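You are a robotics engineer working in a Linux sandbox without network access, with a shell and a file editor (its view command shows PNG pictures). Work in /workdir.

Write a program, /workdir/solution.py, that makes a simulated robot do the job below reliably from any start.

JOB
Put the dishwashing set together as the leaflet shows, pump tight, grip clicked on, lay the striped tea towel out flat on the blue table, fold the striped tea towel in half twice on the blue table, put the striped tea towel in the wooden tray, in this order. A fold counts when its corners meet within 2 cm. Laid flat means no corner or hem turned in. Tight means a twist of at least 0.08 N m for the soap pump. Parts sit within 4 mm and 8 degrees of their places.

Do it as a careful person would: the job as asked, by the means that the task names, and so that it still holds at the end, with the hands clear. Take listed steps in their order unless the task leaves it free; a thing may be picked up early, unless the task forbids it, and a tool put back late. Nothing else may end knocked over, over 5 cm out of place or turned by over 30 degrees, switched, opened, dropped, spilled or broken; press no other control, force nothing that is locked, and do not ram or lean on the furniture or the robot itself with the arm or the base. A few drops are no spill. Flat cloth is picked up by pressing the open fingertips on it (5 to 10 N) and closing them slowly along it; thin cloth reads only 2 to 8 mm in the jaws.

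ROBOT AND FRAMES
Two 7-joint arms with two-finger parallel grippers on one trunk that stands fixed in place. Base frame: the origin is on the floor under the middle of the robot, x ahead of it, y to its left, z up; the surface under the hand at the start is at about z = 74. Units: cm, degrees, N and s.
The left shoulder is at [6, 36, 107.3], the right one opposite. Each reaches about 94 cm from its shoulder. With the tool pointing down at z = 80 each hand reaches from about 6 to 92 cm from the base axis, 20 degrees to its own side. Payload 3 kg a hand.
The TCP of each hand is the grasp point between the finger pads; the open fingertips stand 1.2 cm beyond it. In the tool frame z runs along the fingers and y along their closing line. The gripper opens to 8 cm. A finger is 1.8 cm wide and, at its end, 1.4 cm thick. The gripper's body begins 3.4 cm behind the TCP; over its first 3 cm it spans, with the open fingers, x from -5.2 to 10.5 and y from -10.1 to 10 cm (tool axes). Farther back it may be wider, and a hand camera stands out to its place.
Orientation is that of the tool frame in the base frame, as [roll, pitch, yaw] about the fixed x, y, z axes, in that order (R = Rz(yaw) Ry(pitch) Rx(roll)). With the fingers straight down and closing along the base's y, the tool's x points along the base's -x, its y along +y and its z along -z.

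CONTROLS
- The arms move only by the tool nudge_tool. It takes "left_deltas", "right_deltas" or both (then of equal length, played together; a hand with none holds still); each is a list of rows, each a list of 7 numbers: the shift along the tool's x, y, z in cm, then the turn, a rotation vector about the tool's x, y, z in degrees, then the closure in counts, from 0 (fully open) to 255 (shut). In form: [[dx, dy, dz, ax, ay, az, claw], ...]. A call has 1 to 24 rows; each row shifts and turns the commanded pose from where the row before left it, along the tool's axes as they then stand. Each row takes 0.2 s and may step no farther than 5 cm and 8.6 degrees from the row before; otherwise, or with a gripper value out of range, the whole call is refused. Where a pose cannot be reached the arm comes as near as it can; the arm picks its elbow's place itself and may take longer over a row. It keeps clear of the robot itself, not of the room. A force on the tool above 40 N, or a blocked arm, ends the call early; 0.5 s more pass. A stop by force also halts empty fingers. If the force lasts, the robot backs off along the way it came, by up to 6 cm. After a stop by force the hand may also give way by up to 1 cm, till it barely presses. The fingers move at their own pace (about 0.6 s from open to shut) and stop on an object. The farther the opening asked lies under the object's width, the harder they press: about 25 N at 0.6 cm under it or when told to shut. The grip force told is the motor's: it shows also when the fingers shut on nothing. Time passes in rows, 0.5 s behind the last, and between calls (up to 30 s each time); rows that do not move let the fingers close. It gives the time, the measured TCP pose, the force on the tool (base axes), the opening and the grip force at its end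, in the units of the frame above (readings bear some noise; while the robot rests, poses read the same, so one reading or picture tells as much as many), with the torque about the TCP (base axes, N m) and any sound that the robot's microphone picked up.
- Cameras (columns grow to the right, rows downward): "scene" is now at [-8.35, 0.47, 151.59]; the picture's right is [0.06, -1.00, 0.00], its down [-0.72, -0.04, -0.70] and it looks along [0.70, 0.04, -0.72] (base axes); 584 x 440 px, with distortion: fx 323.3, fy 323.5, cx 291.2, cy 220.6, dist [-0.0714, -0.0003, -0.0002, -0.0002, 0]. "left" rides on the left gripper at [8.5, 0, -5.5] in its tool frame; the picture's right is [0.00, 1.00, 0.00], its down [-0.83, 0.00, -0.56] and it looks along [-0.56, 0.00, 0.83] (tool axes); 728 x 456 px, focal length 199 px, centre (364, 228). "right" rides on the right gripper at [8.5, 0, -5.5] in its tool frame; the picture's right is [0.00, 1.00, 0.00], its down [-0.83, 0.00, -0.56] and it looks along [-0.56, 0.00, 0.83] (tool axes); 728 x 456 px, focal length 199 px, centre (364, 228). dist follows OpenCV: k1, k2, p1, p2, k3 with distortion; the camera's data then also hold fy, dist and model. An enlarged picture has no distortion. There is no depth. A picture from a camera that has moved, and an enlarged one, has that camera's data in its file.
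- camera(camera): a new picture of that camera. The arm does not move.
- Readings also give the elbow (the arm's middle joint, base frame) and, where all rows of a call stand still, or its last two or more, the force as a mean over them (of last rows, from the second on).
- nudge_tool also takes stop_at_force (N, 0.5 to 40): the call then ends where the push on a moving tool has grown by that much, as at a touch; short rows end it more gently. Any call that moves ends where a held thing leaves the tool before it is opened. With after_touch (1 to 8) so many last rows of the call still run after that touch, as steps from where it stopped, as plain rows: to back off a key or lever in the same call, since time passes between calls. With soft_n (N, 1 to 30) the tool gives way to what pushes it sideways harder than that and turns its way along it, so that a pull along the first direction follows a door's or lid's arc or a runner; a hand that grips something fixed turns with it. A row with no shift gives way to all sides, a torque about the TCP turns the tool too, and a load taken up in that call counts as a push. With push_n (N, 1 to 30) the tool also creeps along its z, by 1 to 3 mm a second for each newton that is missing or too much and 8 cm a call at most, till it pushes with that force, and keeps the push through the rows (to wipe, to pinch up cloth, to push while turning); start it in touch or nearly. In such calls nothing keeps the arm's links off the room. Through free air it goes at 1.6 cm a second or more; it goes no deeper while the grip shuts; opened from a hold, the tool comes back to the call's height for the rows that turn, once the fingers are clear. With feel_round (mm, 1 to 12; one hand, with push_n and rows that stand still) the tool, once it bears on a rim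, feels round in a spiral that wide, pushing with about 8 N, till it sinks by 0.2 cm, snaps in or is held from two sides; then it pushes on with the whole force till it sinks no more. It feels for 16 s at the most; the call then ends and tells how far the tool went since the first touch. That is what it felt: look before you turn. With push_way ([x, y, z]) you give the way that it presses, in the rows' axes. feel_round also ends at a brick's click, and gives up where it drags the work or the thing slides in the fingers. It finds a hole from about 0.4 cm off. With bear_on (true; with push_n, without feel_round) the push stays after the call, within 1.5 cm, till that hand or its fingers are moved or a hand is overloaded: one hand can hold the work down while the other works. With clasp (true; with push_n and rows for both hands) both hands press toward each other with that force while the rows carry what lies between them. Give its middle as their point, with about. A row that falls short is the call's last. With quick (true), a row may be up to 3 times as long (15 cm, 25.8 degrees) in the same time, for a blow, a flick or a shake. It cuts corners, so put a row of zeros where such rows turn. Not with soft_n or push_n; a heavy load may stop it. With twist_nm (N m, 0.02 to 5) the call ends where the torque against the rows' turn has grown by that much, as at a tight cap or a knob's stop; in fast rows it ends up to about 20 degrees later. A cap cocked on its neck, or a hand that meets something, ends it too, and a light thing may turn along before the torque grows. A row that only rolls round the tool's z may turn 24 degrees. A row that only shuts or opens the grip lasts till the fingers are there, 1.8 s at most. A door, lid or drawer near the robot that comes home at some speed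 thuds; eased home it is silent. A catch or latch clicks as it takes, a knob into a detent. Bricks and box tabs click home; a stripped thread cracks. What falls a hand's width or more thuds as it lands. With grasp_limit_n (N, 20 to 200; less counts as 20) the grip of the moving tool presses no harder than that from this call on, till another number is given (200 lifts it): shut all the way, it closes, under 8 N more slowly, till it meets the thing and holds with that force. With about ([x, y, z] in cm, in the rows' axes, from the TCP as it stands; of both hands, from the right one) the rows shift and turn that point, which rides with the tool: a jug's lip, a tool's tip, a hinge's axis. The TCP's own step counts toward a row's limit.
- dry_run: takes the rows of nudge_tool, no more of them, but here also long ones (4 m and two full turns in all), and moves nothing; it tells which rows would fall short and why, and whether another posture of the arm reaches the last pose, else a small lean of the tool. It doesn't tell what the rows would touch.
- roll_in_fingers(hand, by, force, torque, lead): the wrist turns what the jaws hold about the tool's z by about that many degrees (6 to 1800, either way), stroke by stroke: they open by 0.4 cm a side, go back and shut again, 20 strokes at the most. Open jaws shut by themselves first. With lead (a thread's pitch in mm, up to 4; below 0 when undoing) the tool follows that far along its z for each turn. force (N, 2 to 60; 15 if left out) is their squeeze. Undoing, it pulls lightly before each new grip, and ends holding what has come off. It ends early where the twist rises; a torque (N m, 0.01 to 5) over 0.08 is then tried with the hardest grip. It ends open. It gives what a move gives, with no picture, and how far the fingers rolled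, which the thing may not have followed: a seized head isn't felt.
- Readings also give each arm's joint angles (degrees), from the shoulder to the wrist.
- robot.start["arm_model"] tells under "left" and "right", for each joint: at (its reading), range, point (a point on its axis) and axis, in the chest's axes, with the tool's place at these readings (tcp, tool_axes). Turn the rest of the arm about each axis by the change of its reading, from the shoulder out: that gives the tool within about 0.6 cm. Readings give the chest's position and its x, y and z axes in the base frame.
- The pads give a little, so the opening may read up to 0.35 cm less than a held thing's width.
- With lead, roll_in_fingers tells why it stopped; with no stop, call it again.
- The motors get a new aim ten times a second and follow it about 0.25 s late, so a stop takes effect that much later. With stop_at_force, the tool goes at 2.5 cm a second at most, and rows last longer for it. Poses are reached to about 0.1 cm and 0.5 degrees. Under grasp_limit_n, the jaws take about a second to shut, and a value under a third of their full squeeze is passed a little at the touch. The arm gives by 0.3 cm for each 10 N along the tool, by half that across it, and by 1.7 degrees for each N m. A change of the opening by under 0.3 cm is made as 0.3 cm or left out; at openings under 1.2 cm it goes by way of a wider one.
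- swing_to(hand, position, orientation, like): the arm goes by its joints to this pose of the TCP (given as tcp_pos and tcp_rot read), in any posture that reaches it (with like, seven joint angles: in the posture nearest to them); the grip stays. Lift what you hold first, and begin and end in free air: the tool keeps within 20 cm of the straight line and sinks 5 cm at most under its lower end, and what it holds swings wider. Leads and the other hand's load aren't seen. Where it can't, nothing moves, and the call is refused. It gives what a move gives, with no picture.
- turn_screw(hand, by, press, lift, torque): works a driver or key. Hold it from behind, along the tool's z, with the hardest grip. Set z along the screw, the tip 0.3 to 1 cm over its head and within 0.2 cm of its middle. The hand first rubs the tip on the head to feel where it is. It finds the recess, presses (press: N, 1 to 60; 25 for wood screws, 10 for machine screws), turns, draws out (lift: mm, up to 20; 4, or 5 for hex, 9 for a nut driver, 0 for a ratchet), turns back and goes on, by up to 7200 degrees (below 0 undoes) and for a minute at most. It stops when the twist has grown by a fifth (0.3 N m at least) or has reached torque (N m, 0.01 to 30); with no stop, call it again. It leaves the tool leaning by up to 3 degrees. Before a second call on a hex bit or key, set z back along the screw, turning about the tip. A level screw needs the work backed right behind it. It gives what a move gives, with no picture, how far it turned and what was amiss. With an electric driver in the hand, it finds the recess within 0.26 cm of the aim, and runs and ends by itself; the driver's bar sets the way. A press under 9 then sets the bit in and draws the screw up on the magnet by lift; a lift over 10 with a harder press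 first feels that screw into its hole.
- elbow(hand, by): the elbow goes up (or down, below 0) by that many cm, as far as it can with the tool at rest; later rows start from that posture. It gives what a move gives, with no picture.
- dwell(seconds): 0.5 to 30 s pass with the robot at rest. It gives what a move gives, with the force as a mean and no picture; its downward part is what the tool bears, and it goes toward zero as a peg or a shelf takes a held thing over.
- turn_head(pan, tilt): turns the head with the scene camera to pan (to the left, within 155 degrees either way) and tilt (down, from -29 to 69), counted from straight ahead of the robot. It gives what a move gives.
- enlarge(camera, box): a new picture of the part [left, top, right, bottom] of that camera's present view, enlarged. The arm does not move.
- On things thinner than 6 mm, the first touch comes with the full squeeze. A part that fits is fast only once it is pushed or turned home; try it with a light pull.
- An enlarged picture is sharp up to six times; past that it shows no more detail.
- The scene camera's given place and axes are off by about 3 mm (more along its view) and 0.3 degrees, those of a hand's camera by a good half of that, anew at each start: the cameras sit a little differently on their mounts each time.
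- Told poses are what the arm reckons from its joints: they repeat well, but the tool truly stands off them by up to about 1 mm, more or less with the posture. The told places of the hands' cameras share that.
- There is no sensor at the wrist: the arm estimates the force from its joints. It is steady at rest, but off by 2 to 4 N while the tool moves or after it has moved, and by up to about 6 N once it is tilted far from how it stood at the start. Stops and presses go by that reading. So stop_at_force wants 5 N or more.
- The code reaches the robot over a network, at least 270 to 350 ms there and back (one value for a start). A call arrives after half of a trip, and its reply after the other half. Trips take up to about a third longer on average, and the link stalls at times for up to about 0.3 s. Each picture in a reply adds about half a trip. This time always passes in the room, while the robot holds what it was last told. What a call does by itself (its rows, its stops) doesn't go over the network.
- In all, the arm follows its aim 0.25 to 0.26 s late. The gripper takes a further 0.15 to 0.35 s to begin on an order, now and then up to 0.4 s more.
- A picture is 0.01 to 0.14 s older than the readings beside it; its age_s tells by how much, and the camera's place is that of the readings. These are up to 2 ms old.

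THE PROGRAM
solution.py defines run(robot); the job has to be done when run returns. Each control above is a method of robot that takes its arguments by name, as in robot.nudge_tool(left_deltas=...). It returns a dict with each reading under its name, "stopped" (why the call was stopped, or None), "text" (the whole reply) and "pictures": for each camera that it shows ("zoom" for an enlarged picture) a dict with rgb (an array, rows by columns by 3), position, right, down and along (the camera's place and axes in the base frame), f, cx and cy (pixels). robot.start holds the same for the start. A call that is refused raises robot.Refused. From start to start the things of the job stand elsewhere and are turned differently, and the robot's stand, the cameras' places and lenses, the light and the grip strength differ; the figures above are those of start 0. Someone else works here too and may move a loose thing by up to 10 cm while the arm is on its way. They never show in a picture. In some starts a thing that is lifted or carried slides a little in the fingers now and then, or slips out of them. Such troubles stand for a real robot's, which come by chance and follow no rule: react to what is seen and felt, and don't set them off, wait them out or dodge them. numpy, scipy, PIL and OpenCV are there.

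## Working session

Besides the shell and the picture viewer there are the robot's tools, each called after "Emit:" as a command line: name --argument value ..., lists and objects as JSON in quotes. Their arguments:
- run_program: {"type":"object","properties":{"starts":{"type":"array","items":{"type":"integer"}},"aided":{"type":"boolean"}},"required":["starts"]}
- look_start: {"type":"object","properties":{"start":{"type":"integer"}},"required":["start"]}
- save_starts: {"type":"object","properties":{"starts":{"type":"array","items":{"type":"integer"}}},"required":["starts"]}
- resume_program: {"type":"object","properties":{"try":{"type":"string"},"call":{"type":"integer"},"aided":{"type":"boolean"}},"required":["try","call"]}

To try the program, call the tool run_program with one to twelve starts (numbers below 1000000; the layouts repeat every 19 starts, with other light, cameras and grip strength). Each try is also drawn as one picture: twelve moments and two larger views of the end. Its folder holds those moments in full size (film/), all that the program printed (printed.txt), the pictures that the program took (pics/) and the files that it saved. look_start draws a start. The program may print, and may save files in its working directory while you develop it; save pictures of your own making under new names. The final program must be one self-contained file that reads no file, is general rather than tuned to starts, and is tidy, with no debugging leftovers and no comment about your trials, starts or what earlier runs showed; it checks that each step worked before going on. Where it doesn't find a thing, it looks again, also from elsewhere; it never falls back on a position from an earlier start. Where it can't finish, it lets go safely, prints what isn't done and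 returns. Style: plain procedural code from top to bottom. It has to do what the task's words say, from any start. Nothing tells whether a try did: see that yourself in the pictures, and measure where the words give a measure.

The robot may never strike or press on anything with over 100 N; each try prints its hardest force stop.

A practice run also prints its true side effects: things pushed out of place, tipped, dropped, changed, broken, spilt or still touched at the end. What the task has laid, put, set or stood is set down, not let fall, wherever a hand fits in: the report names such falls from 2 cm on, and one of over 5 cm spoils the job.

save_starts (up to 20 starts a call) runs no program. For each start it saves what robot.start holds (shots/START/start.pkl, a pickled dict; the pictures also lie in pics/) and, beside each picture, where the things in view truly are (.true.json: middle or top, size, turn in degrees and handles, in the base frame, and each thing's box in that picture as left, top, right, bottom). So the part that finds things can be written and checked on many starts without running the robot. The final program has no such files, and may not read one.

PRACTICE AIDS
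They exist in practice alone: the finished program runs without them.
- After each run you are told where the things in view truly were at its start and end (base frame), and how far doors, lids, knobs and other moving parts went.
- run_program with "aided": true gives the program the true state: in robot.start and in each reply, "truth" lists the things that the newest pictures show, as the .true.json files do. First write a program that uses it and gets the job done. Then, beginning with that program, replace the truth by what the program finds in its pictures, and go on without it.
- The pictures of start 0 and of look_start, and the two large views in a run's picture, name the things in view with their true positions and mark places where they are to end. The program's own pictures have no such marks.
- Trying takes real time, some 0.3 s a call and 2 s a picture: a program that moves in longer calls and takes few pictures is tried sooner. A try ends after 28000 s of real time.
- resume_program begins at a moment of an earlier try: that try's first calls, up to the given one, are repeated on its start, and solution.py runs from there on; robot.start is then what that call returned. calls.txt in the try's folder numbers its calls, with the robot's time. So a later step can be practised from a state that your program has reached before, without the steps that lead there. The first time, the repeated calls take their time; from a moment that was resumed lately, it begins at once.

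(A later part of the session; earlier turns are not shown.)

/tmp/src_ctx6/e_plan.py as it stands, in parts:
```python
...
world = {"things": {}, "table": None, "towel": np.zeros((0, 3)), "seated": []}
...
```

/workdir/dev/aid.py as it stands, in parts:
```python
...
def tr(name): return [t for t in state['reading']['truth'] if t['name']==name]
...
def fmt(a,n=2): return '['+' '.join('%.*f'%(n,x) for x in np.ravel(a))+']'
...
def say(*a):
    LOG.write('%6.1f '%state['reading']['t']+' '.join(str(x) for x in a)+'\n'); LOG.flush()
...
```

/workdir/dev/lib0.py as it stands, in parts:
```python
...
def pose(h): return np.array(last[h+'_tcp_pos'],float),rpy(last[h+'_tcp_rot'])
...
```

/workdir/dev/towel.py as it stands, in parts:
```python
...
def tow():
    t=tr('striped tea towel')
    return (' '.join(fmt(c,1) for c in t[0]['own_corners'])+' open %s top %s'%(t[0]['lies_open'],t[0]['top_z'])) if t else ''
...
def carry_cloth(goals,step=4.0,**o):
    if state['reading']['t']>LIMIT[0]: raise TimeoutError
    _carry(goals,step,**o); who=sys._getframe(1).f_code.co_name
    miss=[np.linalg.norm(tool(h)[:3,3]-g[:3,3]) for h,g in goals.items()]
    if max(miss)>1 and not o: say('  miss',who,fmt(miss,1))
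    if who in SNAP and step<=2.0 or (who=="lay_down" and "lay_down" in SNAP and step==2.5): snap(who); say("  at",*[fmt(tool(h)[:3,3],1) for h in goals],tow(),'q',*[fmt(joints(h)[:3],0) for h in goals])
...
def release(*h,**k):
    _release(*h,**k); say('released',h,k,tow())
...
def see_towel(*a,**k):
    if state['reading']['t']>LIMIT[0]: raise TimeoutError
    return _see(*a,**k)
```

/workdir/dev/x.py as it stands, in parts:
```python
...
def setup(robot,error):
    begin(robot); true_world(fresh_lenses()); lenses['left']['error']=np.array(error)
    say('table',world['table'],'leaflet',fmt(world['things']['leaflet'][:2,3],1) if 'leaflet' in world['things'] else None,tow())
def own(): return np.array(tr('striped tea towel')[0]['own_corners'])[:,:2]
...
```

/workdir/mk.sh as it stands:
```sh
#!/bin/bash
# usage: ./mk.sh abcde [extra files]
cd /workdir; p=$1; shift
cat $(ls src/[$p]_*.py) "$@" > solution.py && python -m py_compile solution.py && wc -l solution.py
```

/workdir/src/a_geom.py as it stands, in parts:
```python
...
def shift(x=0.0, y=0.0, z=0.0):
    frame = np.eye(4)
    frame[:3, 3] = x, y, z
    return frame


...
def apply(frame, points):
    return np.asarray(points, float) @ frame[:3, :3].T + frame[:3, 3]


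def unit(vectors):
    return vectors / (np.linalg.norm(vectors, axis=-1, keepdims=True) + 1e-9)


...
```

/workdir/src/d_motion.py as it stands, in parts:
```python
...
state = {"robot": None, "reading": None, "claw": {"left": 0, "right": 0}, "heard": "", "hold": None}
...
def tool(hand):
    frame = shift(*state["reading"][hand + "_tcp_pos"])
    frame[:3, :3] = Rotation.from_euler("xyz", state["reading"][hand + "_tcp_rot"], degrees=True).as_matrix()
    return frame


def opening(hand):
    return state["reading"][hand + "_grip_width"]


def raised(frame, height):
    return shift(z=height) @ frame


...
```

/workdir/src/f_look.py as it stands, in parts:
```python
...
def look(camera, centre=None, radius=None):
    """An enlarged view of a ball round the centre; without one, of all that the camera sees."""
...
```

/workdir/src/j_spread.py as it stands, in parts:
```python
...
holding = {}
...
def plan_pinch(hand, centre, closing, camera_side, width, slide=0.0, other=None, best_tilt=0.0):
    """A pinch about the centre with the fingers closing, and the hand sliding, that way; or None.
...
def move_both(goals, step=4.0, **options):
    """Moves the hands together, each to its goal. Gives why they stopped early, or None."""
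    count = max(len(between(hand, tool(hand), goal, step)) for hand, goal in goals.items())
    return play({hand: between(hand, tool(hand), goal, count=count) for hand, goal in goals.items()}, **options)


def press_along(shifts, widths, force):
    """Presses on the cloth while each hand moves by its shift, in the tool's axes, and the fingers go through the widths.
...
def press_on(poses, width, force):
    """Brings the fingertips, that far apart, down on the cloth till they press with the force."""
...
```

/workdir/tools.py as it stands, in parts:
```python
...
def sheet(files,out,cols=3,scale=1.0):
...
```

```bash
cd /workdir; grep -v "trial every" runs/028_start18/log.txt | cut -c1-230; rm -f v.png; python -c "
from tools import *
sheet(sorted(glob.glob('runs/028_start18/snap*.jpg'))[2:]+sorted(glob.glob('runs/028_start18/chart*.jpg'))[1:4],'v.png',4,.8)"
```

```text
 715.2 table ((39.9, 99.9), (-65.0, 55.0)) leaflet None [41.1 -28.3 74.3] [72.5 -28.3 74.1] [72.1 16.7 74.5] [41.1 16.4 74.1] open 0.99 top 74.6
 726.1 (40, -42) r0/0:0.0 l5/0:0.0 r0/11:0.0 l5/11:0.4 r0/23:0.0 l5/23:0.6 r0/35:0.0 l5/35:0.6
 726.1 (40, -42) l0/0:0.0
 726.1 (45, -42) r2/0:0.0 l23/0:9.6 r2/11:0.0 l23/11:2.4 r2/23:0.0 l23/23:0.8 r2/35:0.0 l23/35:0.9
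 726.1 (45, -42) l0/0:0.0
 726.1 (40, -27) l0/0:0.0 r14/0:0.0 l0/11:0.0 r14/11:0.0 l0/23:0.0 r14/23:0.0 l0/35:0.0 r14/35:0.0
 726.1 (40, -27) l0/0:0.0
 726.1 (25, -37) r0/0:0.0 l0/0:0.0 r0/11:0.0 l0/11:0.0 r0/23:0.0 l0/23:0.0 r0/35:0.0 l0/35:0.0
 726.1 (25, -37) l0/0:0.0
 726.1 (25, -32) l0/0:0.0 r0/0:0.0 l0/11:0.0 r0/11:0.0 l0/23:0.0 r0/23:0.0 l0/35:0.0 r0/35:0.0
 726.1 (25, -32) l0/0:0.0
 726.1 (40, -62) r0/0:6.1 - r0/11:0.0 - r0/23:0.0 - r0/35:0.0 -
 726.1 (40, -62) l-15/0:0.0
 726.1 (30, -52) r9/0:3.5 l9/0:0.0 r9/11:0.0 l9/11:0.0 r9/23:0.0 l9/11:0.0 r9/35:0.0 l9/11:0.0
 726.1 (30, -52) l0/0:0.0
 726.1 (45, -32) l5/0:0.6 r20/0:6.3 l5/11:0.3 r20/11:5.3 l5/23:0.3 r20/23:7.1 l5/35:0.4 r20/35:0.0
 726.1 (45, -32) l0/0:0.0
 726.1 (35, -47) r0/0:0.0 l2/0:0.4 r0/11:0.0 l2/11:0.9 r0/23:0.0 l2/23:0.9 r0/35:0.0 l2/35:0.5
 726.1 (35, -47) l0/0:0.0
 726.1 (30, -32) l0/0:0.0 r0/0:0.0 l0/11:0.0 r0/11:0.0 l0/23:0.0 r0/23:0.0 l0/35:0.0 r0/35:0.0
 726.1 (30, -32) l0/0:0.0
 726.1 (40, -32) l0/0:0.0 r2/0:0.0 l0/11:0.0 r2/11:0.0 l0/23:0.0 r2/23:0.0 l0/35:0.0 r2/35:0.0
 726.1 (40, -32) l0/0:0.0
 767.6 find tray 0.79 e[0.04 0.02 0.00]
 778.2 chart #0 area 1.05 [41.1 -28.3 74.3] [72.5 -28.3 74.1] [72.1 16.7 74.5] [41.1 16.4 74.1] open 0.99 top 74.6
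 778.2 flat [45.8 45.2 45.4 45.4 45.4 45.6 45.2 45.8 45.8 45.4 45.8 45.4] [31.8 31.8 32.0 32.2 32.0 32.2 32.0 32.0 32.0 32.0 32.2 32.6]
 784.8 trial left hand would fall short: row 19, 20, 21 (row 19: joint 2 at its end (1 is at the shoulder); short by 0.6 cm and 0.0 degrees; another posture of the arm reaches the last pose)
 784.8 trial left hand would fall short: row 19, 20, 21 (row 19: joint 2 at its end (1 is at the shoulder); short by 0.7 cm and 0.0 degrees; no clear posture reaches the last pose from here)
 784.8 trial left hand would fall short: row 19, 20, 21 (row 19: joint 2 at its end (1 is at the shoulder); short by 0.7 cm and 0.0 degrees; no clear posture reaches the last pose from here)
 784.8 trial left hand would fall short: row 19, 20, 21 (row 19: joint 2 at its end (1 is at the shoulder); short by 0.8 cm and 0.0 degrees; no clear posture reaches the last pose from here)
 784.8 take right [71.4 -5.3 75.3 180.7 0.0 -0.0] -0.0 6
 784.8 take left [42.7 -5.7 75.3 -179.3 0.0 -0.0] -0.0 6
 806.7 pressed r z75.38 F8.1 l z75.42 F7.7
 811.5    ! nudge_tool stopped in row 7 (right hand): the held thing left the tool; the commanded pose is now the measured one []
 813.3 pinch 0.25 0.25 [41.3 -26.4 74.3] [72.8 -25.8 74.1] [71.9 14.9 74.6] [40.9 14.1 74.1] open 0.9 top 76.0
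 817.9   at [71.4 -5.4 97.7] [42.7 -5.6 97.8] [40.9 -5.9 75.7] [72.0 -5.7 76.1] [71.5 -2.3 75.9] [41.3 -4.9 75.6] open 0.07 top 98.3 q [4 40 29] [4 11 45]
 820.6   at [71.8 6.0 97.7] [43.0 6.0 97.8] [41.3 7.4 75.9] [72.5 7.3 76.2] [72.0 10.4 76.2] [41.7 8.5 75.9] open 0.09 top 98.4 q [15 49 28] [-2 -6 41]
 823.2   at [71.7 -3.8 92.4] [42.9 -4.0 92.2] [41.2 3.5 74.1] [72.3 3.3 75.2] [71.9 4.9 74.9] [41.6 4.5 74.1] open 0.21 top 92.9 q [6 45 28] [6 16 42]
 827.1   at [71.8 -19.1 77.9] [43.1 -19.0 77.9] [41.2 0.3 74.1] [72.6 0.0 75.0] [72.4 1.0 75.1] [41.5 1.0 74.2] open 0.47 top 78.4 q [-6 50 23] [30 49 28]
 829.1   at [71.8 -22.0 76.3] [43.0 -22.0 76.3] [41.2 -1.7 74.1] [72.7 -2.1 75.0] [72.5 -1.3 75.1] [41.5 -1.3 74.2] open 0.49 top 76.8 q [-8 50 22] [34 54 28]
 837.3 released ('right', 'left') {'wipe': array([ 0. , -4.5])} [41.2 -1.7 74.1] [72.7 -2.1 75.0] [72.5 -1.3 75.1] [41.5 -1.3 74.2] open 0.52 top 75.3
 852.7 chart #1 area 0.53 [41.2 -1.7 74.1] [72.7 -2.1 75.0] [72.5 -1.3 75.1] [41.5 -1.3 74.2] open 0.52 top 75.3
 852.7 flat [23.2 22.6 23.2 22.8 23.0 23.2 23.0 23.2 23.2 23.2 23.4 23.2] [31.8 31.8 31.8 31.8 31.8 31.8 31.8 31.8 31.8 32.0 32.0 32.4]
 852.7 folded [23.4 32.4] [23.2 22.8 23.2 22.8 22.8 23.2 23.0 23.2 23.4 23.2 23.4 23.2] [32.0 31.8 31.8 31.8 31.8 31.8 31.8 31.8 31.8 32.0 32.0 32.5]
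 862.3 take left [56.9 -2.8 75.3 -90.0 -0.0 -0.0] 0.0 7
 862.3 take right [56.9 -22.2 75.3 90.0 -0.0 -0.0] -0.0 7
 877.0 pressed l z75.54 F7.4 r z75.43 F7.6
 886.9 pinch 0.67 0.36 [43.9 -1.4 74.1] [70.1 -1.8 75.0] [70.0 -1.1 75.2] [45.4 -0.9 74.3] open 0.45 top 76.5
 891.1   at [56.9 -2.8 90.3] [56.9 -22.2 90.3] [55.7 -1.2 75.2] [57.4 -2.1 75.4] [59.0 -1.1 76.4] [54.6 -0.7 77.7] open 0.09 top 91.0 q [7 32 34] [-28 15 43]
 894.0   at [43.7 -3.0 90.3] [43.7 -22.5 90.3] [41.5 -1.6 75.4] [43.3 -2.4 75.4] [45.0 -1.4 76.2] [41.2 -0.8 77.8] open 0.08 top 91.0 q [6 17 40] [-26 -10 48]
 896.6   at [53.6 -3.1 84.8] [53.6 -22.3 84.9] [44.9 -1.6 74.2] [45.4 -2.0 74.1] [52.8 -3.9 74.1] [47.0 -0.6 74.8] open 0.17 top 85.5 q [10 34 31] [-28 20 41]
 899.2   at [61.2 -3.0 77.8] [61.1 -22.4 77.7] [49.3 -1.0 74.3] [49.7 -1.4 74.1] [54.8 -3.1 74.1] [51.7 0.1 75.1] open 0.23 top 78.4 q [13 50 25] [-18 38 30]
 901.1   at [64.1 -3.1 76.8] [64.1 -22.4 76.4] [51.4 -0.9 74.6] [51.6 -1.4 74.1] [56.6 -2.8 74.1] [53.7 -0.1 75.4] open 0.24 top 77.4 q [13 55 25] [-16 43 28]
 910.0 released ('left', 'right') {'wipe': array([5., 0.])} [51.8 -0.6 74.3] [52.0 -1.0 74.1] [57.0 -2.6 74.1] [53.8 0.1 75.2] open 0.27 top 76.6
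 919.2 find tray 0.78 e[0.02 0.01 0.00]
 929.9 chart #2 area 0.27 [51.8 -0.6 74.3] [52.0 -1.0 74.1] [57.0 -2.6 74.1] [53.8 0.1 75.2] open 0.27 top 76.6
 929.9 folded [23.2 16.8] [22.5 22.6 22.4 22.2 22.5 22.5 22.5 22.6 22.8 22.8 23.3 22.9] [16.7 16.5 16.4 16.6 16.7 16.8 16.8 16.8 16.7 16.8 16.6 16.5]
 935.5 take right [58.7 -18.6 75.3 -4.2 -0.0 0.0] 2.5 5
 944.6 pressed r z75.57 F7.9
 947.9 pinch 0.42 [53.9 2.7 74.3] [54.0 2.2 74.1] [58.8 -0.4 74.1] [55.2 0.9 74.8] open 0.24 top 77.9
 952.6   at [59.9 -26.4 84.4] [58.0 -6.7 74.6] [58.3 -7.1 74.1] [62.0 -10.2 74.1] [57.6 -13.1 75.5] open 0.23 top 84.8 q [-20 24 28]
 952.6 DONE {'flat', 'fold'} [58.0 -6.7 74.6] [58.3 -7.1 74.1] [62.0 -10.2 74.1] [57.6 -13.1 75.5] open 0.23 top 84.8
```

View /workdir/v.png

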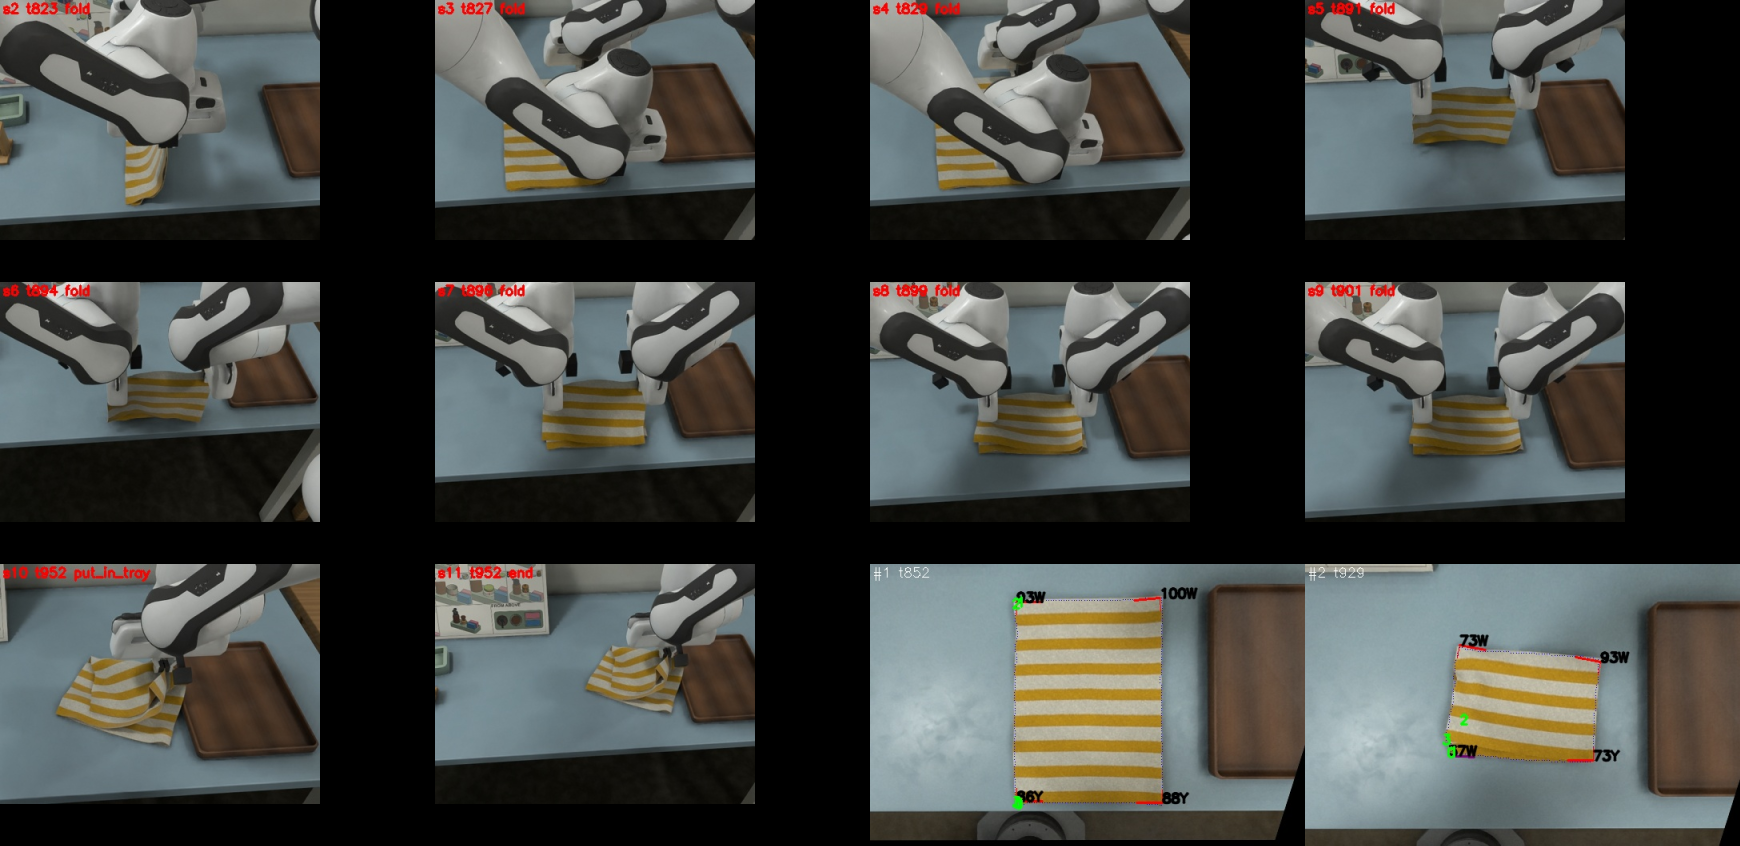

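```bash
cd /workdir
grep -nE " (85[0-9]|86[0-9]|93[0-9])\.[0-9] s" runs/028_start18/calls.txt | tr '\n' ';'
cat > dev/e18.py <<'E'
def lengths(hands):
    c=np.array(tr('striped tea towel')[0]['own_corners']); tip=apply(tool('left'),[0,0,1.2])
    return fmt(np.linalg.norm(c-tip,axis=1),1)+' dx '+fmt(c[:,0]-tip[0],1)+' dy '+fmt(c[:,1]-tip[1],1)
def variant(w,force,n,wiggle,inset=2.0,land=False):
    c=own(); near,far=(c[0]+c[3])/2,(c[1]+c[2])/2; left=(near+far)/2; across=unit(far-near); line=np.array([across[1],-across[0]])
    P={'left':plan_pinch('left',left+inset*line,across,-line,w),'right':plan_pinch('right',left+20.8*line,across,line,w)}
    holding.update(P); press_on({h:p.pose for h,p in P.items()},w,force); c1=own(); say('torques',state['reading']['left_ft_torque'],state['reading']['right_ft_torque'])
    t=state['reading']['t']; s=press_along({h:(wiggle,0,0) for h in P},list(np.linspace(w,0,n+1)[1:])+[0]*2,force)
    if s: press_along({h:(0,0,0) for h in P},[0]*2,force)
    d=(own()-c1)[:,0]
    say('TRIAL',(w,force,n,wiggle,inset),'dt %.1f'%(state['reading']['t']-t),'open',opening('left'),opening('right'),'inner near,far %.1f %.1f outer near,far %.1f %.1f'%(d[0],-d[1],d[3],-d[2]))
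    v=look('left'); cv2.imwrite('snap900.jpg',cv2.resize(v['rgb'][:,:,::-1],(480,300),interpolation=cv2.INTER_AREA))
    move_both({h:raised(tool(h),17) for h in P},step=2); say('  HANG',lengths(P))
    v=look('left'); cv2.imwrite('snap901.jpg',cv2.resize(v['rgb'][:,:,::-1],(480,300),interpolation=cv2.INTER_AREA))
    if land:
        mid=np.mean([p.pose[0,3] for p in P.values()]); f=world['table'][0][0]
        for x,h in ((f-3.5,17),(f-3.5,9),(f+8,3),(f+21,2.5),(f+24.2,1)):
            carry_cloth({k:shift(x-mid,0,h)@p.pose for k,p in P.items()},step=2.0); say('  at',x,h,tow())
        release(*P,wipe=np.array([w/2+1.5,0])); see_towel()
def run(robot):
    setup(robot,[0.06,-0.03,-0.42]); world['things']['leaflet']=shift(80,23,74)
    VARIANT()
E
cat > var.sh <<'E'
#!/bin/bash
# var.sh EXPERIMENT 'python statement'
cd /workdir; printf 'def VARIANT():\n    %s\n' "$2" > dev/_v.py; ./mk.sh a-k dev/aid.py dev/towel.py dev/x.py dev/$1.py dev/_v.py
E
chmod +x var.sh; ./var.sh e18 'variant(6,9,10,0.05,land=True)'
```

```text
409:409 850.5 s nudge_tool;410:410 852.7 s nudge_tool;411:411 853.1 s enlarge;412:412 859.2 s nudge_tool;413:413 862.3 s swing_to;414:414 862.7 s dry_run;415:415 868.1 s nudge_tool;441:441 930.3 s enlarge;442:442 935.5 s nudge_tool;443:443 939.7 s nudge_tool;2213 solution.py
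```

```bash
cd /workdir && ls && wc -l src/*.py dev/*.py && cat dev/e18.py
```

```text
__pycache__
ch.sh
dev
ed.py
lg.sh
mk.sh
pics
runs
shots
solution.py
src
start0
tools.py
v.png
var.sh
vt.py
   130 src/a_geom.py
    74 src/b_models.py
   112 src/c_fit.py
   178 src/c_gfind.py
   111 src/d_motion.py
    72 src/e_plan.py
    10 src/f_atowel.py
   165 src/f_look.py
   251 src/g_take.py
   294 src/h_set.py
   143 src/i_cloth.py
   293 src/j_spread.py
   133 src/k_fold.py
     2 dev/_v.py
    76 dev/aid.py
    21 dev/e1.py
     6 dev/e10.py
    10 dev/e11.py
    18 dev/e12.py
    12 dev/e12m.py
     7 dev/e13.py
    24 dev/e14.py
    23 dev/e15.py
    48 dev/e16.py
    31 dev/e17.py
    22 dev/e18.py
    20 dev/e2.py
    50 dev/e3.py
    18 dev/e4.py
    23 dev/e5.py
     7 dev/e6.py
    17 dev/e7.py
    20 dev/e8.py
    21 dev/e9.py
    36 dev/lay.py
    67 dev/lib0.py
    35 dev/mock.py
    23 dev/t21.py
    93 dev/towel.py
    54 dev/x.py
  2750 total
def lengths(hands):
    c=np.array(tr('striped tea towel')[0]['own_corners']); tip=apply(tool('left'),[0,0,1.2])
    return fmt(np.linalg.norm(c-tip,axis=1),1)+' dx '+fmt(c[:,0]-tip[0],1)+' dy '+fmt(c[:,1]-tip[1],1)
def variant(w,force,n,wiggle,inset=2.0,land=False):
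    c=own(); near,far=(c[0]+c[3])/2,(c[1]+c[2])/2; left=(near+far)/2; across=unit(far-near); line=np.array([across[1],-across[0]])
    P={'left':plan_pinch('left',left+inset*line,across,-line,w),'right':plan_pinch('right',left+20.8*line,across,line,w)}
    holding.update(P); press_on({h:p.pose for h,p in P.items()},w,force); c1=own(); say('torques',state['reading']['left_ft_torque'],state['reading']['right_ft_torque'])
    t=state['reading']['t']; s=press_along({h:(wiggle,0,0) for h in P},list(np.linspace(w,0,n+1)[1:])+[0]*2,force)
    if s: press_along({h:(0,0,0) for h in P},[0]*2,force)
    d=(own()-c1)[:,0]
    say('TRIAL',(w,force,n,wiggle,inset),'dt %.1f'%(state['reading']['t']-t),'open',opening('left'),opening('right'),'inner near,far %.1f %.1f outer near,far %.1f %.1f'%(d[0],-d[1],d[3],-d[2]))
    v=look('left'); cv2.imwrite('snap900.jpg',cv2.resize(v['rgb'][:,:,::-1],(480,300),interpolation=cv2.INTER_AREA))
    move_both({h:raised(tool(h),17) for h in P},step=2); say('  HANG',lengths(P))
    v=look('left'); cv2.imwrite('snap901.jpg',cv2.resize(v['rgb'][:,:,::-1],(480,300),interpolation=cv2.INTER_AREA))
    if land:
        mid=np.mean([p.pose[0,3] for p in P.values()]); f=world['table'][0][0]
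        for x,h in ((f-3.5,17),(f-3.5,9),(f+8,3),(f+21,2.5),(f+24.2,1)):
            carry_cloth({k:shift(x-mid,0,h)@p.pose for k,p in P.items()},step=2.0); say('  at',x,h,tow())
        release(*P,wipe=np.array([w/2+1.5,0])); see_towel()
def run(robot):
    setup(robot,[0.06,-0.03,-0.42]); world['things']['leaflet']=shift(80,23,74)
    VARIANT()
```

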